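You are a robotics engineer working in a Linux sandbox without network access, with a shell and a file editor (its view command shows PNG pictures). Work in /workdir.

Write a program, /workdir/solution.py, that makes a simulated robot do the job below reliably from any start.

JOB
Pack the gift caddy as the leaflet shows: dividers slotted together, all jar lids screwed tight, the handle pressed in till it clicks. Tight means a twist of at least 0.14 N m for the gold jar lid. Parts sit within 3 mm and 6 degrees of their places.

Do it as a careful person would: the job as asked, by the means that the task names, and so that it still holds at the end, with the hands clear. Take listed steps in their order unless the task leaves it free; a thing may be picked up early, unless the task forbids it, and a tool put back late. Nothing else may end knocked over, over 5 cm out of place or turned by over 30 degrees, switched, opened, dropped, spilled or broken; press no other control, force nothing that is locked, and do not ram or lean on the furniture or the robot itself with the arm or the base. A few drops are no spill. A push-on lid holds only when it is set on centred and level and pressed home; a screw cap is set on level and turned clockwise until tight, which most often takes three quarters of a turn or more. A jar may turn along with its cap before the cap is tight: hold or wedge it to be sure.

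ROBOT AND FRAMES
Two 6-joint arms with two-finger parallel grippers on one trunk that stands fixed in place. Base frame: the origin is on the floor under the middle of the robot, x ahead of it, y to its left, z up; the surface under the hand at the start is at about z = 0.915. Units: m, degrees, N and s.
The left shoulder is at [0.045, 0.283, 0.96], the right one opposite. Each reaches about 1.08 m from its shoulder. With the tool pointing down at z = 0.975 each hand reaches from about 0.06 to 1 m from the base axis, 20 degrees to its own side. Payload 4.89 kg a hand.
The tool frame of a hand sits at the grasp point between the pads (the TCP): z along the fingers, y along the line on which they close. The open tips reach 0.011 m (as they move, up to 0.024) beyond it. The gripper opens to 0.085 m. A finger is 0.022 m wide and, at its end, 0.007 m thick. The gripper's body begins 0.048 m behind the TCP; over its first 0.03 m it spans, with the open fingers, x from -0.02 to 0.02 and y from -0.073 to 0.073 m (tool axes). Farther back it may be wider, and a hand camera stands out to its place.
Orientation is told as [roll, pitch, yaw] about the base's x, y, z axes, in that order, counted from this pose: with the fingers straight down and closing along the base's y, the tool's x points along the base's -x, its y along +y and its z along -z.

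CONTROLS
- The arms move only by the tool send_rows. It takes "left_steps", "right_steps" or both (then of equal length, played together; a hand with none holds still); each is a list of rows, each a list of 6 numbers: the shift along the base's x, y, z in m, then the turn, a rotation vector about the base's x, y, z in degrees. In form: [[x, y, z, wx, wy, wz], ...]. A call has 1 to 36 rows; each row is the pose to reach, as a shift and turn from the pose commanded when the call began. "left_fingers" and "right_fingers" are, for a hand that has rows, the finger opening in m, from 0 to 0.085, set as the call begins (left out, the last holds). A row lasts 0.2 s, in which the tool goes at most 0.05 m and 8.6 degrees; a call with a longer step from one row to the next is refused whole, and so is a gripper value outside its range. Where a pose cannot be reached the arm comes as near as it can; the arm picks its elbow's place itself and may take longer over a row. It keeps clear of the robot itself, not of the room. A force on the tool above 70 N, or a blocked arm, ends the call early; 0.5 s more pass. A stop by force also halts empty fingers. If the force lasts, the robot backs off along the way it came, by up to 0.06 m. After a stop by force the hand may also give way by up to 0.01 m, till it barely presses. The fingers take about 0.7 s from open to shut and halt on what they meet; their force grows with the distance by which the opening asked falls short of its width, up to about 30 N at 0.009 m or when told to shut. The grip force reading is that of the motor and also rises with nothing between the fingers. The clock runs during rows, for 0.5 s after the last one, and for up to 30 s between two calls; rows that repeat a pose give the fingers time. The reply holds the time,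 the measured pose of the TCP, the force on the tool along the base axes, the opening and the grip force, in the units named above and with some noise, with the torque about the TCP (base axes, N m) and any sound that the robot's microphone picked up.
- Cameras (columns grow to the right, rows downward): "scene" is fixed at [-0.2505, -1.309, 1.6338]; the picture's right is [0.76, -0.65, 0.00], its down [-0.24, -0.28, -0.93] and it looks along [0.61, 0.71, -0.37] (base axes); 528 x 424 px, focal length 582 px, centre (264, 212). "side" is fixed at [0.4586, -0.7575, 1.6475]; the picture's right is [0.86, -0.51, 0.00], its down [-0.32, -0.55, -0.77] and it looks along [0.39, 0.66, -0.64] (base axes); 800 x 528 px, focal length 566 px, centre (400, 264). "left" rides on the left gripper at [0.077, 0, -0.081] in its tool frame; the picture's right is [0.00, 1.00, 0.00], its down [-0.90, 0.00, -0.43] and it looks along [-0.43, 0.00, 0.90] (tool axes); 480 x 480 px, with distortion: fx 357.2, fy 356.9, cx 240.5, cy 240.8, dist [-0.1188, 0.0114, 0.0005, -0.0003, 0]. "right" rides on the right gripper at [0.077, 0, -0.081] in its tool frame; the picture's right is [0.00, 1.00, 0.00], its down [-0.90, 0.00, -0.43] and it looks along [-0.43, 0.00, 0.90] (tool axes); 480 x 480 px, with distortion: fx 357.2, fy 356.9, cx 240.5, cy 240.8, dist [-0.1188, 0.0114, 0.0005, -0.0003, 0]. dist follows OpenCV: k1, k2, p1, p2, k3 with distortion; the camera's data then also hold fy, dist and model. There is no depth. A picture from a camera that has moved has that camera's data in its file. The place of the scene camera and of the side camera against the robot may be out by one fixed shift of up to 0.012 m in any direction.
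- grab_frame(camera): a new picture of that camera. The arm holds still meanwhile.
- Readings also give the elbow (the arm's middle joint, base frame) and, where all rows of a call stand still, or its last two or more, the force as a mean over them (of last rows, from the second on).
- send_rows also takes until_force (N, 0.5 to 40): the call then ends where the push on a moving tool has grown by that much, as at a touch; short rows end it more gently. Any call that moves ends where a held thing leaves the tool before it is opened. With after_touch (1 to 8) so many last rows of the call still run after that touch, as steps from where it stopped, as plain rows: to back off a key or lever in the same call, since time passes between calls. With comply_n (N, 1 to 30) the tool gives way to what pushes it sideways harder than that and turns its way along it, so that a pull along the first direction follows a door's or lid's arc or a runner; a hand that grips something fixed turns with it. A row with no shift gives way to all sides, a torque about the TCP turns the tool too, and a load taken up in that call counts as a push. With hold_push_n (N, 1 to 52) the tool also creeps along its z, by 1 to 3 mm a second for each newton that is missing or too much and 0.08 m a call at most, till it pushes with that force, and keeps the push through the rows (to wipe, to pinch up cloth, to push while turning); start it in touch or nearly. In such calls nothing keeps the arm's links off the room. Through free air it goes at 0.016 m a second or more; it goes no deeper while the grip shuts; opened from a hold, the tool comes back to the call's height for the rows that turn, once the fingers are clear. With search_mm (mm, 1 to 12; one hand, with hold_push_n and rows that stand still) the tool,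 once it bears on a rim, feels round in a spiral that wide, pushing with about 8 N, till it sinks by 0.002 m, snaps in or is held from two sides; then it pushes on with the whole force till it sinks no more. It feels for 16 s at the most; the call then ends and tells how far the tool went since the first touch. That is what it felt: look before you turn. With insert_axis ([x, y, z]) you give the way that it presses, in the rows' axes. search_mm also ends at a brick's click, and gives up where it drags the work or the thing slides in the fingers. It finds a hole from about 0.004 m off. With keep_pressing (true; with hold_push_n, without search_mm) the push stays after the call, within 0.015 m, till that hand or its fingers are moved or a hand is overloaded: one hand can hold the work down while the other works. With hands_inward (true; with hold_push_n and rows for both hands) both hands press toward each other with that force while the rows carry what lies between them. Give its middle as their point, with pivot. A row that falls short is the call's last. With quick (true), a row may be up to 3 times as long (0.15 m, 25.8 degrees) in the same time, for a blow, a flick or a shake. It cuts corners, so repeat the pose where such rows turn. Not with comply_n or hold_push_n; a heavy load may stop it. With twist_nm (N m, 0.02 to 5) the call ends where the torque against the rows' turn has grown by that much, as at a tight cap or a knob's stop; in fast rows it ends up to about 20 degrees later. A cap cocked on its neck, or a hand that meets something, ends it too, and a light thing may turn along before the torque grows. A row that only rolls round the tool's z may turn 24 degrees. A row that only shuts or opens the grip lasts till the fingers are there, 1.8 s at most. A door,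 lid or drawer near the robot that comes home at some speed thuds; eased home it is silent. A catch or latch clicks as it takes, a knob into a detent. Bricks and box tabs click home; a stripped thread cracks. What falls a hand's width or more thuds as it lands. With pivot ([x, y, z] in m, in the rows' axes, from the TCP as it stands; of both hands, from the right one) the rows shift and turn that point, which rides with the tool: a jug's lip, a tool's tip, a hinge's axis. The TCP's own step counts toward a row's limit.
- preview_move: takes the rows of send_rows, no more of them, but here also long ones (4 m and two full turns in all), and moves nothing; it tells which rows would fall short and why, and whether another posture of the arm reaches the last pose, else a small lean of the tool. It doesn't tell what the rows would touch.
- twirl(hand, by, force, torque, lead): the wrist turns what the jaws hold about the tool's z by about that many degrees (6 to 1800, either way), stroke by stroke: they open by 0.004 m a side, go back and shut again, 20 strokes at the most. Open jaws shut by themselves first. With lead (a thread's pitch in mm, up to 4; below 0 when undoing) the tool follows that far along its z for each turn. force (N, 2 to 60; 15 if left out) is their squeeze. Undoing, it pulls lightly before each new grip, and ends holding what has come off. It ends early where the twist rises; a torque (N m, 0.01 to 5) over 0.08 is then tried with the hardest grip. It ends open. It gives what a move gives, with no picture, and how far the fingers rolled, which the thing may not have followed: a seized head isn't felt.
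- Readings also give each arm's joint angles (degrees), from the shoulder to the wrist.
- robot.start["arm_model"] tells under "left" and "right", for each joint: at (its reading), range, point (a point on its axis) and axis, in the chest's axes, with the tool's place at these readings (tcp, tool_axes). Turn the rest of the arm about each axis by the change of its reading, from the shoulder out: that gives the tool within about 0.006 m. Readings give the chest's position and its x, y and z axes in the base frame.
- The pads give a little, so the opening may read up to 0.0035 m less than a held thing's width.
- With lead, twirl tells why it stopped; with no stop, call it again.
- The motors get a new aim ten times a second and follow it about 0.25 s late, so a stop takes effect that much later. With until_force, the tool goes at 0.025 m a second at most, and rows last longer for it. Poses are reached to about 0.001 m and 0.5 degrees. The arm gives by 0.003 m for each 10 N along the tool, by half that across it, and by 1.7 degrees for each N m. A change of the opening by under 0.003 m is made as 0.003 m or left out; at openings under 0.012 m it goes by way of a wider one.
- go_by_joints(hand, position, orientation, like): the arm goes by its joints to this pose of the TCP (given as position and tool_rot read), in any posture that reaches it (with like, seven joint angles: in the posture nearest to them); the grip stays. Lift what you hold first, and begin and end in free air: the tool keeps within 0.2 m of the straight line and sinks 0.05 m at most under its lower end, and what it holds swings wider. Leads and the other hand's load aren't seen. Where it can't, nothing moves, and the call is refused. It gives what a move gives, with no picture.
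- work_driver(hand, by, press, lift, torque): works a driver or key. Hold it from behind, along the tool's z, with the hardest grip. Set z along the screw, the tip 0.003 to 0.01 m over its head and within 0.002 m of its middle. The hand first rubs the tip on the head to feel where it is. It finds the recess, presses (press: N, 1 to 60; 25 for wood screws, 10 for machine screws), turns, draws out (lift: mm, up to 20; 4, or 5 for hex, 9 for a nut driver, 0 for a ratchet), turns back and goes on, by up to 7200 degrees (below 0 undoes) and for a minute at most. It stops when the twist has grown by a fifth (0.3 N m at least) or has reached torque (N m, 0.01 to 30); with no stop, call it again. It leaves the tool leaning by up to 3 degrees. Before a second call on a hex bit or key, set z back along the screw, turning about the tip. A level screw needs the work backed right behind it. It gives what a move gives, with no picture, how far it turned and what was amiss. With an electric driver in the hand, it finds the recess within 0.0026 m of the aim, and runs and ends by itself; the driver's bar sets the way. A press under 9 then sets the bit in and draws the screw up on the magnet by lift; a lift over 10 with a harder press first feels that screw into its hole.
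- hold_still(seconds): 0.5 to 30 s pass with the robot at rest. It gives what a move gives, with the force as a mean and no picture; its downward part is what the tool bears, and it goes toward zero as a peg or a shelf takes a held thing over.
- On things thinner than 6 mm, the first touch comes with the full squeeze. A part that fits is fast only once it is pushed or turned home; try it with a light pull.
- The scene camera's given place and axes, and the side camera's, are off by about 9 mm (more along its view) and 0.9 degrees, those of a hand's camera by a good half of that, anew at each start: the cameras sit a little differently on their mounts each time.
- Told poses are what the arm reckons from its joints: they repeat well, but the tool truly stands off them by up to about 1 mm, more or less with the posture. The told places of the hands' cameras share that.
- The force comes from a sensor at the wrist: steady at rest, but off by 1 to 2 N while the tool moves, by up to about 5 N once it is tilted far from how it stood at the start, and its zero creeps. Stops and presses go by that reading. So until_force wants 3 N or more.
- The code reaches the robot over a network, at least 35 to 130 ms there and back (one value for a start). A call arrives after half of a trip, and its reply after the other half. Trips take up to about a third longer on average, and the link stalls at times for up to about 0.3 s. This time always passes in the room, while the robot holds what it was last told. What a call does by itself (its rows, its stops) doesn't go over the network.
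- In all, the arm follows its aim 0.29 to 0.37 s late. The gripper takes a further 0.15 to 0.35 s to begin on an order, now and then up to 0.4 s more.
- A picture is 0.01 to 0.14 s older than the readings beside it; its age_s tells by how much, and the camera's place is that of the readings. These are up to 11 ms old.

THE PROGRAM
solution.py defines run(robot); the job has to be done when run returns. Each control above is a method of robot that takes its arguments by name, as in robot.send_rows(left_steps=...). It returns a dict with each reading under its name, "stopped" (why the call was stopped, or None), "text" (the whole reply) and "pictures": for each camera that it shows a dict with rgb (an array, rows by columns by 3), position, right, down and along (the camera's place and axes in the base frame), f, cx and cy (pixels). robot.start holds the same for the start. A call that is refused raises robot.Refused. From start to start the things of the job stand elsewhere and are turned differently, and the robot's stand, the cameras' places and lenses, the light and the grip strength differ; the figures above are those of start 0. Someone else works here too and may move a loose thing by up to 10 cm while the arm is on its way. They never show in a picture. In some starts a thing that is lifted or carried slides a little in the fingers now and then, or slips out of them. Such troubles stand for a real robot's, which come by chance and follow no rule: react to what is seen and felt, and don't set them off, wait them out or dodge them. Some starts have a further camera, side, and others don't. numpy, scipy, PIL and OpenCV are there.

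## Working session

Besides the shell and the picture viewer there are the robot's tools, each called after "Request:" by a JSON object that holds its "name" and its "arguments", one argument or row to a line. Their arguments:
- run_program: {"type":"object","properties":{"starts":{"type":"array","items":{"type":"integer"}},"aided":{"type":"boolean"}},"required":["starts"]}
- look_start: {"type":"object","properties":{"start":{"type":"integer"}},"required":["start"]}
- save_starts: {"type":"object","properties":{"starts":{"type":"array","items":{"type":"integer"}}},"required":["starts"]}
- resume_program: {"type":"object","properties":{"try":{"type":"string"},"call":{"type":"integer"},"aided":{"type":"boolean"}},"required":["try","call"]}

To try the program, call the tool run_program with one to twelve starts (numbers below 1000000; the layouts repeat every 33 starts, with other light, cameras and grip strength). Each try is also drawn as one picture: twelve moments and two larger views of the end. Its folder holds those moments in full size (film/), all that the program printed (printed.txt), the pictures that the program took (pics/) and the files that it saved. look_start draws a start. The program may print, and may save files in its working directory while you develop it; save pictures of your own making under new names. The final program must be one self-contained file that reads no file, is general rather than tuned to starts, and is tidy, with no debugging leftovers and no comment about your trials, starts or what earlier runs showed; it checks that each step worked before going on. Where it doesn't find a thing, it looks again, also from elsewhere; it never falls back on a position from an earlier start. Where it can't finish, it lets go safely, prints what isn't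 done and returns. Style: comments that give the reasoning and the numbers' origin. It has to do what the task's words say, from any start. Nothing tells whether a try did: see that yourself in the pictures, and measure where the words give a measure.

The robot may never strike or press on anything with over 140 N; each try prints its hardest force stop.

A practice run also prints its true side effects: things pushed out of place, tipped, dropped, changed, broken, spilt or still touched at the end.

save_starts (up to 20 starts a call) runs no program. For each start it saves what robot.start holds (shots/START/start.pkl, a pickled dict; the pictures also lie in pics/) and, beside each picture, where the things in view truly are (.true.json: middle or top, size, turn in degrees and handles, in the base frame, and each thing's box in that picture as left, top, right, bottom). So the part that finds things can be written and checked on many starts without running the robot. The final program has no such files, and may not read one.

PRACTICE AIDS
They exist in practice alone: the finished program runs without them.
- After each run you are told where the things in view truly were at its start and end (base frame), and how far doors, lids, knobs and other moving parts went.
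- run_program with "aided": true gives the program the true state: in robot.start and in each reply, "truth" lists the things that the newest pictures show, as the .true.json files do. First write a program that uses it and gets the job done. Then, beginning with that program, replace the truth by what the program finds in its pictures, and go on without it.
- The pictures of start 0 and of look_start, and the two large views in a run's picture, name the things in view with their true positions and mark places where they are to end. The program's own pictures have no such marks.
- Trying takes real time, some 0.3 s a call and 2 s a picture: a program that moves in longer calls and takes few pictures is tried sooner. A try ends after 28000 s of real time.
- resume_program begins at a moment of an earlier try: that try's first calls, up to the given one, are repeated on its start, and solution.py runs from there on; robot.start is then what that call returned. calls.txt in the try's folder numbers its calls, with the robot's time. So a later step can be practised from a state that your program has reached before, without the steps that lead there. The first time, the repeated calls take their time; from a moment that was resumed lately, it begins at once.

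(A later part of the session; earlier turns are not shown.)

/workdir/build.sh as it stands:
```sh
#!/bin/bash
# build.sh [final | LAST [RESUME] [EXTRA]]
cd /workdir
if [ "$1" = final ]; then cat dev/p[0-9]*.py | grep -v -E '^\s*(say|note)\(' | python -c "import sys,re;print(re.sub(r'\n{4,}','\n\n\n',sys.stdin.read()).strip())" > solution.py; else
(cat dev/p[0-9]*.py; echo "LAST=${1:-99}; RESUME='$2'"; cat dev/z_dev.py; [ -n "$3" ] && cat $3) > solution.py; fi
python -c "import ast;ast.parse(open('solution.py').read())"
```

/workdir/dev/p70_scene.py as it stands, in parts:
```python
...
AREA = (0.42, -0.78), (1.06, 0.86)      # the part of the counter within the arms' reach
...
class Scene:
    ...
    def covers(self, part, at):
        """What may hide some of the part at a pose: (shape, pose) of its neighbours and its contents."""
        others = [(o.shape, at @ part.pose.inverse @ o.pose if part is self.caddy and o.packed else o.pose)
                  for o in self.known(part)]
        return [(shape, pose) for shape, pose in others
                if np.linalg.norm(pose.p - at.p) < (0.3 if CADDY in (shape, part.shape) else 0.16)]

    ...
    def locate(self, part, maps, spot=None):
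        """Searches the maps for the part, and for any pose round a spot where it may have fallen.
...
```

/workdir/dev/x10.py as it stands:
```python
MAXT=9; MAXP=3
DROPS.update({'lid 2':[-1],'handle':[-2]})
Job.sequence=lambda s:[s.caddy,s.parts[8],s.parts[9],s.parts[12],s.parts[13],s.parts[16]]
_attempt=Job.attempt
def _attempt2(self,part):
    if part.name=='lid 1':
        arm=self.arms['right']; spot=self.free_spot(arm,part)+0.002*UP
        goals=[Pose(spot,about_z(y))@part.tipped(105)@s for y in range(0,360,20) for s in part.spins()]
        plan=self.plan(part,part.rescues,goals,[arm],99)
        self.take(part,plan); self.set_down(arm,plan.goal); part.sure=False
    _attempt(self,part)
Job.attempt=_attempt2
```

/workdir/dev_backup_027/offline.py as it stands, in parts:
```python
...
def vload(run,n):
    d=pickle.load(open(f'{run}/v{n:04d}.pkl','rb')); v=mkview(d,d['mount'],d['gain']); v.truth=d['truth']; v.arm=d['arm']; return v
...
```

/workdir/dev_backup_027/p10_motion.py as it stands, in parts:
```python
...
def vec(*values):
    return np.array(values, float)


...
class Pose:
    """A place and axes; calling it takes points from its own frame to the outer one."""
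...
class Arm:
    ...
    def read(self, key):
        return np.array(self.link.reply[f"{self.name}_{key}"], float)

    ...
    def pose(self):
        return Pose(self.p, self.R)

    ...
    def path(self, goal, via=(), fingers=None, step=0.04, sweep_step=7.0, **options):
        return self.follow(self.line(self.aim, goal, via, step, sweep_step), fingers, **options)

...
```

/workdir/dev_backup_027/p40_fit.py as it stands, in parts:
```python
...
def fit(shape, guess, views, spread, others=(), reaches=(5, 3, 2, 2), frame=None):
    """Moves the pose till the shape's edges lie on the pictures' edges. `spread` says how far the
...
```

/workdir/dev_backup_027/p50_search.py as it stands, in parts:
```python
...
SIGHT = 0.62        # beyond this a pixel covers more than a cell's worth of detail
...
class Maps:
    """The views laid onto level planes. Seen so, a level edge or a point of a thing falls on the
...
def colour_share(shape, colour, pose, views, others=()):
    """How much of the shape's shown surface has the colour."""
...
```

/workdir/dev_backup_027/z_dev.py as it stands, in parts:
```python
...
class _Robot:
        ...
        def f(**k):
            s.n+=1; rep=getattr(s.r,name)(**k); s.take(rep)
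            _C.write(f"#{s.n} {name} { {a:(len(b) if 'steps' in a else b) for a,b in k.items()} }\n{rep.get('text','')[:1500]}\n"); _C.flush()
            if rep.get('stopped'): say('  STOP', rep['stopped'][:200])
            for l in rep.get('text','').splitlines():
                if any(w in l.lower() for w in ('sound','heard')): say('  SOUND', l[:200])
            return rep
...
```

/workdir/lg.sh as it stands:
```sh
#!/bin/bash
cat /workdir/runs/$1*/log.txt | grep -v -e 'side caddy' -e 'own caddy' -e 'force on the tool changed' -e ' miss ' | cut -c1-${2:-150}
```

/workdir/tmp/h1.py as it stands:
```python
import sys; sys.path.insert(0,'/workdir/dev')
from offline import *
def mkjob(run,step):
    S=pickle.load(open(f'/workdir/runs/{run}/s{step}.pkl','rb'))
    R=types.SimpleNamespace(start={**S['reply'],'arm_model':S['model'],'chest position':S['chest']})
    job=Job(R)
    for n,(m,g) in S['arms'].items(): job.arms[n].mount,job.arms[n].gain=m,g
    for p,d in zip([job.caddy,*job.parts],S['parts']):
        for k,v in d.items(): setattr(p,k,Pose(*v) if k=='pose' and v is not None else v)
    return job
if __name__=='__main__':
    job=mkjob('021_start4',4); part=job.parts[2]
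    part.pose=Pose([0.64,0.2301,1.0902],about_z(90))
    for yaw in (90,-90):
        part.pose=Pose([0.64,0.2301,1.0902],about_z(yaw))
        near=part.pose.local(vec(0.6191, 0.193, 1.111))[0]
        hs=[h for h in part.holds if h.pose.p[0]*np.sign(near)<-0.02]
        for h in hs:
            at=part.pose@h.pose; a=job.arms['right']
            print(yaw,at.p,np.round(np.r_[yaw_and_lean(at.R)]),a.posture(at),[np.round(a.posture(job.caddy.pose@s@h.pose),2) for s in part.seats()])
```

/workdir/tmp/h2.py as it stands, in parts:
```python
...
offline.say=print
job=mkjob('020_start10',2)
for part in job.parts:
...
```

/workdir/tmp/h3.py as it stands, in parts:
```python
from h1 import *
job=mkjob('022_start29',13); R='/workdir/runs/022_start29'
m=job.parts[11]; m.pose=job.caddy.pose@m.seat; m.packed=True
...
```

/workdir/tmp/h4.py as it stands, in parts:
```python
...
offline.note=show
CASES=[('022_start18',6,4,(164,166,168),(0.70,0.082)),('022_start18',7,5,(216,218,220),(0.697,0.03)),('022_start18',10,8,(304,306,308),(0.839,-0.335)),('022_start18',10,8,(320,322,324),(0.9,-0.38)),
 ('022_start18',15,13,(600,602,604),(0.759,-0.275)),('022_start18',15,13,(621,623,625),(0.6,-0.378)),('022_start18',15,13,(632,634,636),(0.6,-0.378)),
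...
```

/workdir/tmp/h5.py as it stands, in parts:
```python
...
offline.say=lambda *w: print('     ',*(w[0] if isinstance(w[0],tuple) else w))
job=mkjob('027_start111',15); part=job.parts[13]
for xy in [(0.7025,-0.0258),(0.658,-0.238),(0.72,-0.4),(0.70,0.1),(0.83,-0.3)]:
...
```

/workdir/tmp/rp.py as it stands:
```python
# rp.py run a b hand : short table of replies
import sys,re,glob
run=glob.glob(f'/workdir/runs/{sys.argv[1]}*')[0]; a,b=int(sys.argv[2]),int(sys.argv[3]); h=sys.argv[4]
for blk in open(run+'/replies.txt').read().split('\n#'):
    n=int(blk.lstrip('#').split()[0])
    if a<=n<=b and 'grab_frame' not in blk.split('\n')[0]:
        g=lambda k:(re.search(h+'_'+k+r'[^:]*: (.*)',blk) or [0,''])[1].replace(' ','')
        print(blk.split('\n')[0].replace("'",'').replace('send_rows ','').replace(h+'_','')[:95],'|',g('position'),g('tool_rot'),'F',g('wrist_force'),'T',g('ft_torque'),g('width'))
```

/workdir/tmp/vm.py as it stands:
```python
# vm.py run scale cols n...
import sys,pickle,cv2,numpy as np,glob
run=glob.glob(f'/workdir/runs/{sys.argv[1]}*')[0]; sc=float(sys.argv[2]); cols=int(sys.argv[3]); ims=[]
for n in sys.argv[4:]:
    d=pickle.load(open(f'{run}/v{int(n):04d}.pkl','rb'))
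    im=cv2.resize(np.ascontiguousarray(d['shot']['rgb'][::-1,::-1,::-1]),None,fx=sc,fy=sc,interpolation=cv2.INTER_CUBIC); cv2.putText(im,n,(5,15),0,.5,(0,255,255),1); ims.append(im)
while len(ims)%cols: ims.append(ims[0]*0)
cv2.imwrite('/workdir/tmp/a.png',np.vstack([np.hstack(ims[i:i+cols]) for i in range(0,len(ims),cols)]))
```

Request:
{"name": "run_program", "arguments": {
  "starts": [112],
  "aided": true
}}

```text
start 112: the program ran to its end; ended at 261 s after 119 calls; force stops 0; side effects: jar board is still touched; picture: runs/028_start112/film.png
truly, at the start (base frame, m): pine gift caddy middle [0.737, -0.04, 0.983], turned 10.0 degrees; long card divider middle [0.904, 0.381, 0.945], turned -88.0 degrees; short card divider middle [0.841, 0.448, 0.945], turned -88.0 degrees; short card divider middle [0.786, 0.446, 0.945], turned -88.0 degrees; short card divider middle [0.731, 0.443, 0.945], turned -88.0 degrees; strawberry jam jar middle [0.829, -0.437, 0.957], turned -98.0 degrees; apricot jam jar middle [0.848, -0.299, 0.957], turned -98.0 degrees; blueberry jam jar middle [0.82, -0.507, 0.957], turned -98.0 degrees; mint jelly jar middle [0.839, -0.368, 0.957], turned -98.0 degrees; maple syrup bottle middle [0.919, -0.343, 0.97], turned -98.0 degrees; blue tea tin middle [0.776, 0.3, 0.962], turned -88.0 degrees; teal cocoa tin middle [0.852, 0.303, 0.962], turned -88.0 degrees; honey bottle middle [0.914, -0.513, 0.97], turned -4.0 degrees; gold jar lid middle [0.777, -0.289, 0.93], turned -98.0 degrees; gold jar lid middle [0.767, -0.358, 0.93], turned -98.0 degrees; gold jar lid middle [0.758, -0.428, 0.93], turned -98.0 degrees
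truly, at the end (base frame, m): pine gift caddy middle [0.584, 0.039, 0.983], turned 90.0 degrees; long card divider middle [0.904, 0.381, 0.945], turned -88.0 degrees; short card divider middle [0.841, 0.448, 0.945], turned -88.0 degrees; short card divider middle [0.786, 0.446, 0.945], turned -88.0 degrees; short card divider middle [0.731, 0.443, 0.945], turned -88.0 degrees; strawberry jam jar middle [0.615, -0.051, 0.956], turned -58.0 degrees; apricot jam jar middle [0.615, 0.01, 0.956], turned -69.0 degrees; blueberry jam jar middle [0.82, -0.507, 0.957], turned -98.0 degrees; mint jelly jar middle [0.839, -0.368, 0.957], turned -98.0 degrees; maple syrup bottle middle [0.919, -0.343, 0.97], turned -98.0 degrees; blue tea tin middle [0.776, 0.3, 0.962], turned -88.0 degrees; teal cocoa tin middle [0.852, 0.303, 0.962], turned -88.0 degrees; honey bottle middle [0.914, -0.513, 0.97], turned -4.0 degrees; gold jar lid middle [0.777, -0.289, 0.93], turned -98.0 degrees; gold jar lid middle [0.767, -0.358, 0.93], turned -98.0 degrees; gold jar lid middle [0.758, -0.428, 0.93], turned -98.0 degrees
rm, part, hold)
    ~~~~~~~~~^^^^^^^^^^^^^^^^^
  File "solution.py", line 1490, in grip
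    raise Trouble(f"the way to the {part.name} is blocked")
<run_path>.Trouble: the way to the lid 1 is blocked
```

```bash
cd /workdir && ./lg.sh 028 130 | tail -12 | cut -c1-150; python tmp/rp.py 028 112 119 right; python tmp/vm.py 028 1 1 $(ls runs/028*/v*.pkl | tail -1 | sed 's/.*v0*\([0-9]*\).pkl/\1/')
```

```text
    for i,step in enumerate([lambda: job.persist(job.begin),*[lambda p=p: job.attempt(p) for p in job.sequence()],job.end]):
                                                                          ~~~~~~~~~~~^^^
  File "solution.py", line 2002, in _attempt2
    self.take(part,plan); self.set_down(arm,plan.goal); part.sure=False
    ~~~~~~~~~^^^^^^^^^^^
  File "solution.py", line 1529, in take
    self.grip(arm, part, hold)
    ~~~~~~~~~^^^^^^^^^^^^^^^^^
  File "solution.py", line 1490, in grip
    raise Trouble(f"the way to the {part.name} is blocked")
<run_path>.Trouble: the way to the lid 1 is blocked

112 {steps: 12, fingers: 0.085} | [0.615,0.0549,1.0899] [-0.2,0.0,90.3] F [0.4,0.2,-0.4] T [-0.04,0.06,0.0] 0.0848
114 {steps: 26, fingers: 0.062} | [0.7468,-0.2887,1.0899] [-0.1,-45.3,0.1] F [0.7,0.7,1.8] T [-0.1,0.29,-0.09] 0.062
115 {steps: 2, fingers: 0.062} | [0.7464,-0.2885,1.0647] [-0.2,-45.3,0.1] F [1.3,0.6,1.7] T [-0.08,0.33,-0.08] 0.062
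117 {steps: 2, fingers: 0.062} | [0.7464,-0.2886,1.0647] [-0.2,-45.3,0.1] F [1.0,0.8,1.8] T [-0.11,0.31,-0.11] 0.062
118 {steps: 8, until_force: 5} | [0.7466,-0.2893,0.959] [-0.2,-45.2,0.6] F [1.1,0.8,1.6] T [-0.12,0.28,-0.09] 0.062
119 {steps: 9, until_force: 4.0} | [0.7629,-0.2887,0.9441] [-0.1,-45.2,0.6] F [0.8,0.6,1.9] T [-0.1,0.27,-0.09] 0.062
```

View /workdir/tmp/a.png

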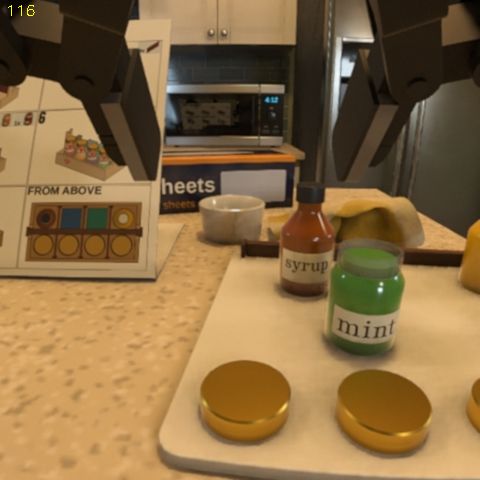

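```bash
cd /workdir && grep '==== step' runs/028*/log.txt; sed -i 's/plan=self.plan(part,part.rescues,goals,\[arm\],99)/plan=self.plan(part,all_round(0.046,[(0,0,13.6)],range(0,360,10),(0.005,)),goals,[arm])/' dev/x10.py && ./build.sh 99 /workdir/runs/028_start112/s4.pkl dev/x10.py; tail -8 runs/028*/calls.txt
```

```text
#0 ==== step 0 t 0.0000 cpu 1
#46 ==== step 1 t 74.3000 cpu 33
#62 ==== step 2 t 136.8000 cpu 33
#94 ==== step 3 t 203.4000 cpu 34
#113 ==== step 4 t 243.3000 cpu 35
112 243.3 s send_rows
113 243.4 s grab_frame
114 251.0 s send_rows
115 252.0 s send_rows
116 252.1 s grab_frame
117 253.2 s send_rows
118 258.4 s send_rows
119 260.8 s send_rows
```

Request:
{"name": "resume_program", "arguments": {
  "try": "028_start112",
  "call": 113,
  "aided": true
}}

```text
start 112: the program ran to its end; ended at 1043 s after 283 calls; force stops 0; side effects: none; picture: runs/029_start112/film.png
truly, at the start (base frame, m): pine gift caddy middle [0.737, -0.04, 0.983], turned 10.0 degrees; long card divider middle [0.904, 0.381, 0.945], turned -88.0 degrees; short card divider middle [0.841, 0.448, 0.945], turned -88.0 degrees; short card divider middle [0.786, 0.446, 0.945], turned -88.0 degrees; short card divider middle [0.731, 0.443, 0.945], turned -88.0 degrees; strawberry jam jar middle [0.829, -0.437, 0.957], turned -98.0 degrees; apricot jam jar middle [0.848, -0.299, 0.957], turned -98.0 degrees; blueberry jam jar middle [0.82, -0.507, 0.957], turned -98.0 degrees; mint jelly jar middle [0.839, -0.368, 0.957], turned -98.0 degrees; maple syrup bottle middle [0.919, -0.343, 0.97], turned -98.0 degrees; blue tea tin middle [0.776, 0.3, 0.962], turned -88.0 degrees; teal cocoa tin middle [0.852, 0.303, 0.962], turned -88.0 degrees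; honey bottle middle [0.914, -0.513, 0.97], turned -4.0 degrees; gold jar lid middle [0.777, -0.289, 0.93], turned -98.0 degrees; gold jar lid middle [0.767, -0.358, 0.93], turned -98.0 degrees; gold jar lid middle [0.758, -0.428, 0.93], turned -98.0 degrees
truly, at the end (base frame, m): pine gift caddy middle [0.584, 0.039, 0.983], turned 90.0 degrees; long card divider middle [0.904, 0.381, 0.945], turned -88.0 degrees; short card divider middle [0.841, 0.448, 0.945], turned -88.0 degrees; short card divider middle [0.786, 0.446, 0.945], turned -88.0 degrees; short card divider middle [0.731, 0.443, 0.945], turned -88.0 degrees; strawberry jam jar middle [0.615, -0.051, 0.956], turned -58.0 degrees; apricot jam jar middle [0.615, 0.01, 0.956], turned -69.0 degrees; blueberry jam jar middle [0.82, -0.507, 0.957], turned -98.0 degrees; mint jelly jar middle [0.839, -0.368, 0.957], turned -98.0 degrees; maple syrup bottle middle [0.888, -0.287, 0.947], turned -145.0 degrees; blue tea tin middle [0.776, 0.3, 0.962], turned -88.0 degrees; teal cocoa tin middle [0.852, 0.303, 0.962], turned -88.0 degrees; honey bottle middle [0.914, -0.513, 0.97], turned -4.0 degrees; gold jar lid middle [0.638, -0.252, 0.921], turned -102.0 degrees; gold jar lid middle [0.767, -0.358, 0.93], turned -98.0 degrees; gold jar lid middle [0.618, 0.057, 0.929], turned -168.0 degrees
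tr(w)+'\n'); _L.flush(); raise RuntimeError('too many troubles')
                                                               ^^^^^^^^^^^^^^^^^^^^^^^^^^^^^^^^^^^^^^^
RuntimeError: too many troubles
```

```bash
cd /workdir && ./lg.sh 029 150 | grep -v -e rivals -e STOP | head -70
```

```text
#113 ==== step 4 t 243.4000 cpu 1
#113 plan lid 1 9.6300 right [-10.  -8. -44.   0.] [ 10. -10.  59.   0.] 105
#116 hover lid 1 r=0.45 [ 0.7752 -0.289   0.9238] 0.4 t0.1 err [-1.8  0.   0.1] 98.4 tilt 0
#120 grip lid 1 0.0463 t 262.3000
#133  lid 1 r=0.51 [ 0.6412 -0.256   0.9276] -179.2 t180.0 err [-0.8  1.   0.3] -90.2 tilt 180
#133 plan lid 1 14.4800 right [ 1. -1. 63.  0.] [ -0.   0. -77.   0.] 40
#136 hover lid 1 r=0.66 [ 0.6423 -0.2558  0.9275] -179.1 t179.9 err [0.3 1.1 0.2] -90.1 tilt 180
#140 grip lid 1 0.0463 t 318.1000
#143 plan lid 1 12.1400 left [-77.  -9.  38.   0.] [-80.  -8.  -1.   0.] 0
#145 TROUBLE Trouble('the left arm did not get to [0.6  0.21 1.22]: None') t 339.4000
#159  lid 1 r=0.55 [ 0.6414 -0.2541  0.9276] 122.8 t180.0 err [-1.6  0.9  0.3] -148.2 tilt 180
#159 plan lid 1 14.4800 right [ 3. -3. 63.  0.] [  0.   0. -77.   0.] 40
#162 hover lid 1 r=0.67 [ 0.6428 -0.2544  0.9275] 122.8 t179.9 err [-0.2  0.6  0.2] -148.2 tilt 180
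#166 grip lid 1 0.0461 t 399.9000
#169 plan lid 1 12.2000 left [-78.  -8.  39.   0.] [-80.  -8.  -1.   0.] 0
#171 TROUBLE Trouble('the left arm did not get to [0.6  0.21 1.22]: None') t 421.1000
#186  lid 1 r=0.50 [ 0.639  -0.2538  0.9276] 1.9 t180.0 err [-1.   0.2  0.3] 95.9 tilt 180
#186 plan lid 1 14.4800 right [ 2. -2. 63.  0.] [ -0.  -0. -77.   0.] 40
#189 hover lid 1 r=0.71 [ 0.6402 -0.2539  0.9276] 1.9 t180.0 err [0.2 0.1 0.3] 95.9 tilt 180
#193 grip lid 1 0.0461 t 484.5000
#196 plan lid 1 12.1100 left [-77.  -9.  38.   0.] [-80.  -8.  -1.   0.] 0
#198 TROUBLE Trouble('the left arm did not get to [0.6  0.21 1.22]: None') t 505.9000
#212  lid 1 r=0.53 [ 0.6378 -0.2523  0.9276] 2.1 t180.0 err [-1.2  0.7  0.3] 104.1 tilt 180
#212 plan lid 1 14.4800 right [ 2. -2. 63.  0.] [ -0.  -0. -77.   0.] 40
#215 hover lid 1 r=0.63 [ 0.6388 -0.2525  0.9276] 2.1 t180.0 err [-0.2  0.5  0.3] 104.1 tilt 180
#219 grip lid 1 0.0456 t 568.5000
#222 plan lid 1 12.0400 left [-77.  -8.  38.   0.] [-80.  -8.  -1.   0.] 0
SKIP ('TROUBLE', "Trouble('the left arm did not get to [0.6  0.21 1.22]: None')", 't', 589.6)
#231 ==== step 5 t 610.8000 cpu 45
#231 plan lid 2 0.0900 right [-40.   0.   0.  -0.] [40.  0. -0.  0.] 0
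#234 hover lid 2 r=0.50 [ 0.7571 -0.4276  0.924 ] -0.0 t0.0 err [-0.9  0.4  0.3] 98.0 tilt 0
#238 grip lid 2 0.0463 t 626.0000
#242 TROUBLE Trouble('the lid 2 was dropped (test) at 33/34') t 640.4000
#251  lid 2 r=0.55 [ 0.6942 -0.0101  0.9276] -172.0 t180.0 err [-0.8 -0.1  0.3] 24.0 tilt 180
#251 plan lid 2 14.5700 right [-42.  42.  47.  -0.] [ -0.  -0. -77.   0.] 40
#254 hover lid 2 r=0.38 [ 0.6945 -0.0086  0.9275] -171.9 t179.9 err [-0.5  1.4  0.2] 24.1 tilt 180
#258 grip lid 2 0.0461 t 689.2000
#261 plan lid 2 12.0800 left [-80.  -0.  40.   0.] [-40.   0.  -0.   0.] 0
#263 TROUBLE Trouble('the left arm did not get to [0.6  0.2  1.22]: None') t 708.0000
#277  lid 2 r=0.56 [ 0.6948 -0.0092  0.9276] -102.6 t180.0 err [-1.2 -0.2  0.3] 93.4 tilt 180
#277 plan lid 2 14.5700 right [-43.  43.  46.  -0.] [ -0.  -0. -77.   0.] 40
#280 hover lid 2 r=0.35 [ 0.6946 -0.0084  0.9276] -101.9 t180.0 err [-1.4  0.6  0.3] 94.1 tilt 180
#280 TROUBLE Trouble('the lid 2 is not where it was') t 761.6000
#288  lid 2 r=0.59 [ 0.6947 -0.0094  0.9276] 180.0 t180.0 err [-1.3 -0.4  0.3] 16.0 tilt 180
#288 plan lid 2 14.5600 right [-40.  40.  48.  -0.] [ -0.  -0. -77.   0.] 40
#291 hover lid 2 r=0.34 [ 0.6945 -0.0084  0.9277] -179.3 t180.0 err [-1.5  0.6  0.4] 16.7 tilt 180
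#291 TROUBLE Trouble('the lid 2 is not where it was') t 792.9000
#299  lid 2 r=0.57 [ 0.6949 -0.0094  0.9276] 180.0 t180.0 err [-1.1 -0.4  0.3] 16.0 tilt 180
#299 plan lid 2 14.5600 right [-40.  40.  48.  -0.] [ -0.  -0. -77.   0.] 40
#302 hover lid 2 r=0.37 [ 0.6949 -0.008   0.9276] 180.0 t180.0 err [-1.1  1.   0.3] 16.0 tilt 180
#306 grip lid 2 0.0461 t 835.9000
#309 plan lid 2 12.0500 left [-77.  -8.  39.   0.] [-30.  -4.  -7.   0.] 0
SKIP ('TROUBLE', "Trouble('the left arm did not get to [0.6  0.21 1.22]: None')", 't', 854.9)
#314 ==== step 6 t 860.2000 cpu 101
#314 plan handle 4.1700 right [-98.  -1. -10.   0.] [90.  0. 10. -0.] 0
#317 hover handle r=0.42 [ 0.9759 -0.4196  0.9239] 82.1 t0.1 
#321 grip handle 0.0120 t 877.8000
#326   SOUND heard: thud
#327 TROUBLE Trouble('the handle was dropped (test) at 86/88') t 904.2000
#334  handle r=0.15 [0.5151 0.0254 0.9253] -90.1 t90.0 
#359  maple syrup r=0.61 [ 0.9123 -0.3241  0.9468] 35.0 t90.0 err [-1.6 -0.1 -0.2] -180.0 tilt 90
#359  handle r=0.35 [ 0.4367 -0.0325  0.9253] -90.2 t90.0 
#359 plan handle 2.5900 right [90. -0.  0.  0.] [-40.  34. -29.   0.] 45
#362 hover handle r=0.07 [ 0.4296 -0.0328  0.9251] -91.1 t90.0 
#362 TROUBLE Trouble('the handle is not where it was') t 980.2000
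#370  handle r=0.09 [0.507  0.0429 0.9436] 88.7 t129.5 
#396  handle r=0.17 [0.5031 0.0548 0.9343] 90.0 t90.0 
ABORT ('TROUBLE', "Trouble('the handle is not to be found')", 't', 1042.9)
#396 ce()],job.end]):
                                                                          ~~~~~~~~~~~^^^
```

```bash
cd /workdir && grep -e maple -e honey runs/028*/log.txt | cut -c1-120; python tmp/rp.py 029 141 146 left | cut -c1-200; grep -A12 '^#31 ' runs/029*/replies.txt | head -3; grep -A14 '^#144 ' runs/029*/replies.txt | cut -c1-420; python tmp/vm.py 029 0.9 3 330 332 334
```

```text
#46  maple syrup r=0.22 [ 0.9186 -0.3439  0.924 ] -0.0 t0.0 err [-0.4 -0.9 -0.9] 98.0 tilt 0
#46  honey r=0.39 [ 0.9128 -0.5122  0.924 ] 0.0 t0.0 err [-1.2  0.8 -0.9] 4.0 tilt 0
141 {right_steps: 36} | [0.46,0.4199,1.1998] [-0.2,0.0,0.0] F [-0.5,0.4,0.0] T [-0.05,-0.1,0.01] 0.0853
142 {right_steps: 16} | [0.4601,0.4198,1.1998] [-0.2,0.0,0.0] F [-0.7,1.1,-0.3] T [-0.17,-0.11,0.01] 0.0853
143 {right_steps: 15} | [0.4601,0.4199,1.1998] [-0.2,0.0,0.0] F [-0.2,0.7,-0.2] T [-0.12,-0.04,0.01] 0.0853
144 {steps: 22, fingers: 0.062} | [0.5923,0.2189,1.2183] [-36.8,2.9,-73.6] F [0.1,0.1,-0.1] T [-0.02,0.0,-0.04] 0.0624
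145 {steps: 3} | [0.5929,0.2182,1.2181] [-36.8,2.9,-73.6] F [0.4,0.6,-0.3] T [-0.1,0.04,0.0] 0.0624
146 {right_steps: 36} | [0.5928,0.2183,1.2181] [-36.8,2.9,-73.6] F [-0.1,-0.5,-0.1] T [0.05,-0.03,-0.09] 0.0624
#144 send_rows {'left_steps': 22, 'left_fingers': 0.062}
t: 338.5
left_position: [0.5923, 0.2189, 1.2183]
left_tool_rot: [-36.8, 2.9, -73.6]
left_wrist_force: [0.1, 0.1, -0.1]
left_ft_torque: [-0.02, 0.0, -0.04]
left_width: 0.0624
left_gripper_force: 0.1
left_joint angles: [3.0, 35.1, 0.0, 30.4, 29.6, 80.7, -72.6]
left_elbow: [0.3042, 0.4002, 1.3081]
left hand out of reach, approached as far as the arm can: row 19 (row 19: the arm would meet the other arm; short by 0.008 m and 3.0 degrees)
right_position: [0.553, 0.1997, 1.1029]
right_tool_rot: [-0.3, -77.0, 0.2]
right_wrist_force: [2.0, 1.5, 2.1]
right_ft_torque: [-0.1, 0.38, -0.25]
```

View /workdir/tmp/a.png

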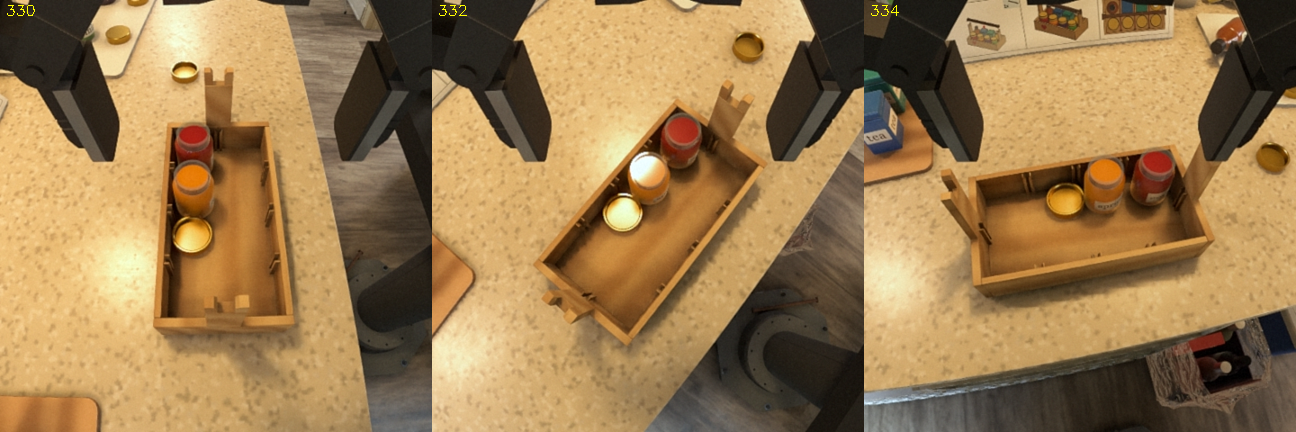

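```bash
cd /workdir && python tmp/rp.py 029 312 327 right | cut -c1-150; grep -h -e 'out of reach' -e 'left the tool' runs/029*/replies.txt | cut -c1-200 | sort | uniq -c | head; grep -n -i -e 'out of reach' runs/029*/replies.txt | wc -l; python tmp/vm.py 028 0.8 3 38 40 42
```

```text
312 {steps: 36} | [0.6043,0.1267,1.0729] [0.5,-76.8,-0.5] F [1.6,1.7,2.3] T [-0.12,0.39,-0.29] 0.034
313 {steps: 2, fingers: 0.041} | [0.6044,0.1266,1.0729] [0.5,-76.8,-0.6] F [1.7,1.6,2.1] T [-0.11,0.35,-0.27] 0.0412
314 {steps: 2} | [0.6042,0.1267,1.0902] [0.5,-76.8,-0.6] F [2.0,0.9,2.0] T [-0.08,0.35,-0.17] 0.0412
315 {steps: 30, fingers: 0.028} | [0.9644,-0.4205,1.0893] [15.8,0.7,-97.7] F [0.4,0.9,0.5] T [-0.14,0.09,-0.02] 0.028
316 {steps: 2, fingers: 0.028} | [0.9658,-0.4207,1.0646] [14.1,0.3,-97.7] F [1.1,0.1,0.3] T [-0.02,0.17,0.0] 0.028
318 {steps: 2, fingers: 0.028} | [0.9658,-0.4207,1.0648] [14.1,0.3,-97.7] F [0.8,0.0,0.3] T [-0.01,0.13,0.0] 0.028
319 {steps: 7, until_force: 5} | [0.9676,-0.4208,0.9764] [9.8,0.2,-97.7] F [0.3,0.5,0.0] T [-0.07,0.04,0.0] 0.028
320 {steps: 9, until_force: 4.0} | [0.9721,-0.4213,0.9519] [9.8,0.2,-97.7] F [0.4,0.9,0.6] T [-0.13,0.08,-0.01] 0.028
321 {steps: 2, fingers: 0.0} | [0.9721,-0.4216,0.9528] [10.1,-0.2,-98.2] F [1.2,0.6,1.8] T [-0.09,0.15,-0.01] 0.012
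322 {left_steps: 16, left_fingers: 0.085} | [0.972,-0.4216,0.9527] [10.1,-0.2,-98.2] F [0.3,0.1,1.6] T [-0.05,0.12,0.0] 0.012
323 {steps: 36} | [0.8393,-0.2103,0.9908] [6.6,-4.7,-62.9] F [0.8,0.2,0.2] T [-0.03,0.12,0.0] 0.012
324 {steps: 25} | [0.6988,0.0129,1.004] [-0.7,0.1,73.9] F [1.0,0.2,0.2] T [-0.02,0.14,0.02] 0.012
325 {steps: 23} | [0.5964,0.0394,1.1378] [0.1,0.1,89.6] F [0.4,0.3,-0.3] T [-0.05,0.05,0.02] 0.012
326 {steps: 5, fingers: 0.024} | [0.5843,0.0398,1.0989] [-0.2,-0.2,90.1] F [0.0,0.6,0.0] T [-0.09,0.0,0.02] 0.0239
327 {steps: 2, fingers: 0.0} | [0.5842,0.0398,1.0989] [-0.2,-0.2,90.1] F [-0.3,0.7,-0.1] T [-0.1,-0.04,0.02] 0.0
      3 left hand out of reach, approached as far as the arm can: row 1 (row 1: the arm would meet the other arm; short by 0.007 m and 2.0 degrees)
      1 left hand out of reach, approached as far as the arm can: row 1 (row 1: the arm would meet the other arm; short by 0.008 m and 2.0 degrees)
      2 left hand out of reach, approached as far as the arm can: row 1 (row 1: the arm would meet the other arm; short by 0.008 m and 3.0 degrees)
      2 left hand out of reach, approached as far as the arm can: row 19 (row 19: the arm would meet the other arm; short by 0.007 m and 2.0 degrees)
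      2 left hand out of reach, approached as far as the arm can: row 19 (row 19: the arm would meet the other arm; short by 0.008 m and 3.0 degrees)
      2 left hand out of reach, approached as far as the arm can: row 19 (row 19: the arm would meet the other arm; short by 0.009 m and 3.0 degrees)
      1 right hand out of reach, approached as far as the arm can: row 1 (row 1: joint 3 at its end (1 is at the shoulder); short by 0.003 m and 0.0 degrees)
      1 right hand out of reach, approached as far as the arm can: row 4 (row 4: joint 3 at its end (1 is at the shoulder); short by 0.004 m and 0.0 degrees)
      1 stopped in row 9 (right hand): the held thing left the tool; the commanded pose is now the measured one
14
```

View /workdir/tmp/a.png

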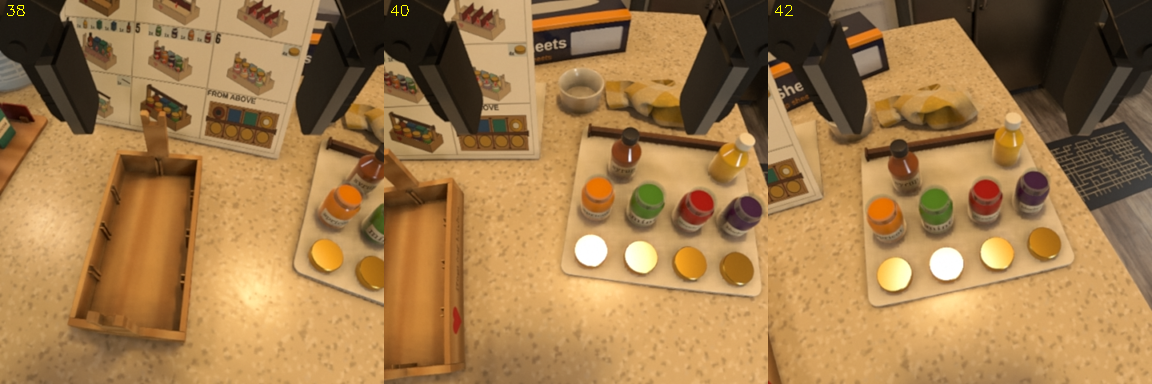

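```bash
cd /workdir/tmp && cat sv.py | head -30; cat > h6.py <<'EOF'
from h1 import *
import glob,re
for run in sorted(glob.glob('/workdir/runs/02[0-8]_*')):
    if not os.path.exists(run+'/s1.pkl') or not os.path.exists(run+'/v0012.pkl'): continue
    job=mkjob(run.split('/')[-1],1)
    ns=sorted(int(f[-8:-4]) for f in glob.glob(run+'/v00[0-4]*.pkl'))
    V=[vload(run,n) for n in ns if n>20 and n<=46]; V=[v for v in V if abs(v.tool_p[2]-1.095)>0.02][:12]
    out=[]
    for part in job.parts:
        if part.pose is None and part.name=='maple syrup' and '112' in run: part.pose=Pose([0.9186,-0.3439,0.924])
        if part.pose is None: out.append(part.name[:3]+' -'); continue
        if part.name[-1] in '23': continue
        vs=[v for v in V if np.linalg.norm(v.p-part.pose.p)<SIGHT]; cov=job.covers(part,part.pose)
        p,s=fit(part.shape,part.pose,vs,(0.002,0.002,0.001,.1,.1,1),cov,(3,2,2))
        out.append(f"{part.name[:3]} {s:.2f}/{colour_share(part.shape,part.colour,p,vs,cov):.2f}".replace('0.','.'))
    print(run[-8:],*out)
EOF
python h6.py
```

```text
from h1 import *
import offline
def survey_test(run):
    R='/workdir/runs/'+run; ns=sorted(int(f[-8:-4]) for f in glob.glob(R+'/v*.pkl'))[10:22]
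    ns=ns if run>'020' else (12,14,16,18,20,22,34,36,38,40,42,44)
    V=[vload(R,n) for n in ns]; job=mkjob(run,0); job.overview=lambda:V
    T=[t for v in V for t in v.truth]; out=[]; bad=[]
    def show(part,pose,r,tag=''):
        if pose is None or r<=part.enough: return bad.append((part.name,'none',round(r,2)))
        c=pose(part.shape.middle); ts=truth_of(part,T)
        out.append(round(float(r),2))
        if not ts: return
        t=min(ts,key=lambda t:np.linalg.norm(c[:2]-t['centre'][:2])); e=np.linalg.norm(c[:2]-t['centre'][:2])
        if part.shape is not CADDY and (e>.003 or abs(pose.tilt-t['tilt'])>4 or (part.period and abs(wrap(pose.yaw-t['yaw'],part.period))>3)) and not(part.shape is LID and e>.04): bad.append((part.name,round(e*1000,1),round(pose.tilt),t['tilt'],round(wrap(pose.yaw-t['yaw'],part.period or 360))))
    offline.note=show; t=time.time(); job.survey(); print(run,round(time.time()-t),'s',out,bad,flush=True)
if __name__=='__main__':
    for run in sys.argv[1:]: survey_test(run)
_start10 lon .75/.78 sho .77/.78 coc .73/.49 tea .69/.65 map .68/.27 hon .72/.45 str .68/.39 apr .64/.46 blu .70/.49 min .71/.53 lid .89/.90 lid .86/.98 han .86/.88
0_start4 lon .77/.73 sho .76/.82 coc .68/.56 tea .68/.57 map .60/.28 hon .74/.38 str .70/.41 apr .65/.43 blu .66/.61 min .71/.50 lid .88/.92 lid .87/.94 han .85/.89
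0_start7 lon .77/.85 sho .76/.81 coc .74/.55 tea .71/.68 map .65/.28 hon .72/.38 str .76/.40 apr .71/.50 blu .73/.52 min .75/.54 lid .89/.94 lid .87/.90 han .90/.94
2_start0 lon .73/.90 sho .78/.60 coc .72/.67 tea .76/.78 map .68/.32 hon .70/.38 str .74/.43 apr .71/.52 blu .72/.61 min .76/.51 lid .92/.86 lid .88/.98 han .87/.95
_start18 lon .75/.82 sho .69/.91 coc .64/.48 tea .65/.61 map .64/.28 hon .66/.40 str .67/.37 apr .65/.50 blu .67/.66 min .68/.52 lid .87/.90 lid .86/.89 han .86/.94
_start29 lon .70/.76 sho .62/.89 coc .58/.55 tea .66/.69 map .62/.30 hon .72/.37 str .68/.38 apr .63/.38 blu .75/.52 min .68/.50 lid .92/.81 lid .86/.84 han .80/.78
start100 lon .71/.82 sho .66/.88 coc .63/.46 tea .68/.74 map .62/.30 hon .64/.35 str .68/.40 apr .60/.48 blu .66/.52 min .67/.55 lid .87/.96 lid .87/.97 han .88/.92
start102 lon .73/.82 sho .74/.73 coc .79/.56 tea .82/.62 map .59/.32 hon .70/.46 str .70/.41 apr .68/.52 blu .71/.53 min .72/.52 lid .90/.90 lid .88/.92 han .87/.95
start105 lon .69/.81 sho .72/.84 coc .71/.53 tea .75/.74 map .61/.25 hon .61/.48 str .63/.39 apr .53/.41 blu .65/.51 min .61/.52 lid - lid - lid - lid - han .86/.90
start109 lon .72/.81 sho .76/.83 coc .71/.39 tea .69/.47 map .60/.33 hon .71/.50 str .64/.41 apr .62/.46 blu .68/.52 min .69/.51 lid .85/.91 lid .84/.98 han .83/.87
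start111 lon .78/.80 sho .61/.89 coc .70/.51 tea .66/.81 map .64/.33 hon .73/.46 str .72/.44 apr .65/.51 blu .71/.54 min .68/.51 lid .92/.90 lid .90/.93 han .88/.85
start112 lon .82/.88 sho .74/.90 coc .72/.51 tea .69/.68 map .52/.29 hon .65/.44 str .61/.39 apr .58/.47 blu .62/.48 min .65/.51 lid .86/.90 lid .81/.92 han .85/.86
```

```bash
cd /workdir/tmp && grep -e ' lid . r=' -e ' lid . none' ../runs/026_start105/log.txt | grep -v -e hover -e held -e packed | cut -c1-120; cat > h7.py <<'EOF'
from h1 import *
import glob,offline
def views_of(run):
    R='/workdir/runs/'+run; ns=sorted(int(f[-8:-4]) for f in glob.glob(R+'/v*.pkl'))[10:22]
    return [vload(R,n) for n in ns]
if __name__=='__main__':
  for run in ['020_start10','020_start4','022_start18','022_start29','026_start100','026_start102','026_start105','026_start109','027_start111','028_start112']:
    job=mkjob(run,1); V=views_of(run); maps=Maps(V,*AREA); out=[]
    for k in (0,1,4,5,6,7,8,9,10,11,12,16):
        part=job.parts[k]; got=[]
        offline.note=lambda p,pose,r,tag='': got.append((r,pose))
        keep=part.pose
        if keep is None:
            job.locate(part,maps); keep=got[0][1]; got=[]
        part.mirages=[keep.p+vec(dx,dy,0) for dx in np.arange(-.03,.031,.01) for dy in np.arange(-.03,.031,.01)]
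        job.locate(part,maps); part.pose=keep
        out.append(f'{part.name[:3]} {got[0][0]:.2f}'.replace('0.','.'))
    print(run[-8:],*out,flush=True)
EOF
timeout 570 python h7.py
```

```text
#46  lid 1 r=0.44 [ 0.7604 -0.1489  0.924 ] -0.0 t0.0 
#46  lid 2 r=0.44 [ 0.7604 -0.1489  0.924 ] -0.0 t0.0 
#46  lid 3 r=0.44 [ 0.7604 -0.1489  0.924 ] -0.0 t0.0 
#46  lid 4 r=0.44 [ 0.7604 -0.1489  0.924 ] -0.0 t0.0 
#393  lid 1 r=0.56 [ 0.7526 -0.2879  0.924 ] 0.0 t0.0 
#393  lid 2 r=0.57 [ 0.7568 -0.2181  0.924 ] -0.0 t0.0 
#393  lid 3 r=0.55 [ 0.7603 -0.1484  0.924 ] -0.0 t0.0 
#393  lid 4 r=0.59 [ 0.7479 -0.3583  0.924 ] 0.0 t0.0 
_start10 lon .43 sho .17 coc .21 tea .28 map .13 hon .15 str .12 apr .12 blu .29 min .13 lid .27 han .43
0_start4 lon .27 sho .15 coc .28 tea .33 map .24 hon .16 str .17 apr .15 blu .24 min .17 lid .24 han .54
_start18 lon .42 sho .48 coc .19 tea .23 map .10 hon .16 str .13 apr .13 blu .24 min .16 lid .19 han .61
_start29 lon .56 sho .21 coc .17 tea .34 map .15 hon .16 str .09 apr .16 blu .23 min .15 lid .23 han .60
start100 lon .39 sho .10 coc .16 tea .24 map .12 hon .17 str .14 apr .07 blu .11 min .05 lid .22 han .78
start102 lon .38 sho .07 coc .27 tea .37 map .25 hon .11 str .13 apr .14 blu .14 min .14 lid .22 han .75
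start105 lon .33 sho .24 coc .29 tea .30 map .13 hon .12 str .10 apr .15 blu .11 min .11 lid .54 han .56
start109 lon .40 sho .18 coc .18 tea .19 map .09 hon .18 str .11 apr .15 blu .29 min .00 lid .27 han .40
start111 lon .42 sho .15 coc .23 tea .31 map .15 hon .12 str .16 apr .38 blu .17 min .15 lid .25 han .42
start112 lon .34 sho .13 coc .30 tea .26 map .12 hon .14 str .11 apr .11 blu .09 min .13 lid .20 han .35
```

```bash
cd /workdir/tmp && python - <<'EOF'
import glob,re,collections
ok=collections.defaultdict(list); bad=collections.defaultdict(list)
for f in sorted(glob.glob('/workdir/runs/02[0-9]_*/log.txt')):
    L=open(f).read().splitlines()
    for i,l in enumerate(L):
        m=re.match(r'#\d+ (hover|packed|held) (\w+).* r=([\d.]+) \[.*\] .* t[\d.]+',l)
        if m:
            t='not where' in L[i+1] or 'not at its place' in L[i+1] if i+1<len(L) else False
            (bad if t else ok)[m[1],m[2]].append(float(m[3]))
for k in sorted(ok): print(k,len(ok[k]),sorted(ok[k])[:4],'| rejected',sorted(bad.get(k,[])))
EOF
python vm.py 026_start105 0.9 3 40 42 44
```

```text
('held', 'apricot') 13 [0.23, 0.31, 0.31, 0.33] | rejected []
('held', 'blueberry') 10 [0.41, 0.41, 0.44, 0.45] | rejected []
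('held', 'cocoa') 13 [0.31, 0.34, 0.35, 0.36] | rejected []
('held', 'handle') 7 [0.59, 0.59, 0.59, 0.6] | rejected []
('held', 'honey') 12 [0.35, 0.37, 0.46, 0.49] | rejected []
('held', 'lid') 50 [0.28, 0.34, 0.44, 0.46] | rejected []
('held', 'long') 12 [0.56, 0.62, 0.62, 0.66] | rejected []
('held', 'maple') 12 [0.41, 0.45, 0.46, 0.48] | rejected []
('held', 'mint') 10 [0.34, 0.39, 0.43, 0.45] | rejected []
('held', 'short') 44 [0.34, 0.41, 0.41, 0.43] | rejected []
('held', 'strawberry') 13 [0.25, 0.3, 0.35, 0.36] | rejected []
('held', 'tea') 12 [0.34, 0.34, 0.37, 0.4] | rejected []
('hover', 'apricot') 22 [0.29, 0.3, 0.31, 0.33] | rejected [0.12, 0.14]
('hover', 'blueberry') 16 [0.3, 0.33, 0.37, 0.45] | rejected []
('hover', 'caddy') 13 [0.48, 0.5, 0.55, 0.57] | rejected [0.03]
('hover', 'cocoa') 14 [0.43, 0.44, 0.44, 0.45] | rejected []
('hover', 'handle') 8 [0.4, 0.41, 0.42, 0.53] | rejected [0.07]
('hover', 'honey') 14 [0.36, 0.55, 0.55, 0.56] | rejected [0.05]
('hover', 'lid') 67 [0.37, 0.38, 0.42, 0.45] | rejected [0.2, 0.31, 0.34, 0.35]
('hover', 'long') 16 [0.53, 0.62, 0.67, 0.7] | rejected []
('hover', 'maple') 13 [0.32, 0.4, 0.44, 0.44] | rejected []
('hover', 'mint') 17 [0.28, 0.32, 0.35, 0.36] | rejected [0.02]
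('hover', 'short') 43 [0.58, 0.64, 0.71, 0.72] | rejected []
('hover', 'strawberry') 17 [0.34, 0.39, 0.41, 0.45] | rejected []
('hover', 'tea') 16 [0.41, 0.56, 0.58, 0.58] | rejected []
('packed', 'apricot') 15 [0.28, 0.32, 0.33, 0.34] | rejected []
('packed', 'blueberry') 12 [0.3, 0.34, 0.36, 0.41] | rejected []
('packed', 'cocoa') 27 [0.41, 0.5, 0.51, 0.51] | rejected []
('packed', 'handle') 7 [0.46, 0.51, 0.56, 0.57] | rejected []
('packed', 'honey') 21 [0.37, 0.61, 0.62, 0.65] | rejected []
('packed', 'lid') 114 [0.32, 0.34, 0.34, 0.36] | rejected []
('packed', 'long') 12 [0.43, 0.46, 0.48, 0.49] | rejected []
('packed', 'maple') 20 [0.63, 0.66, 0.7, 0.73] | rejected []
('packed', 'mint') 12 [0.43, 0.44, 0.45, 0.45] | rejected []
('packed', 'short') 35 [0.32, 0.39, 0.4, 0.43] | rejected []
('packed', 'strawberry') 14 [0.32, 0.33, 0.33, 0.35] | rejected []
('packed', 'tea') 22 [0.45, 0.48, 0.5, 0.5] | rejected []
```

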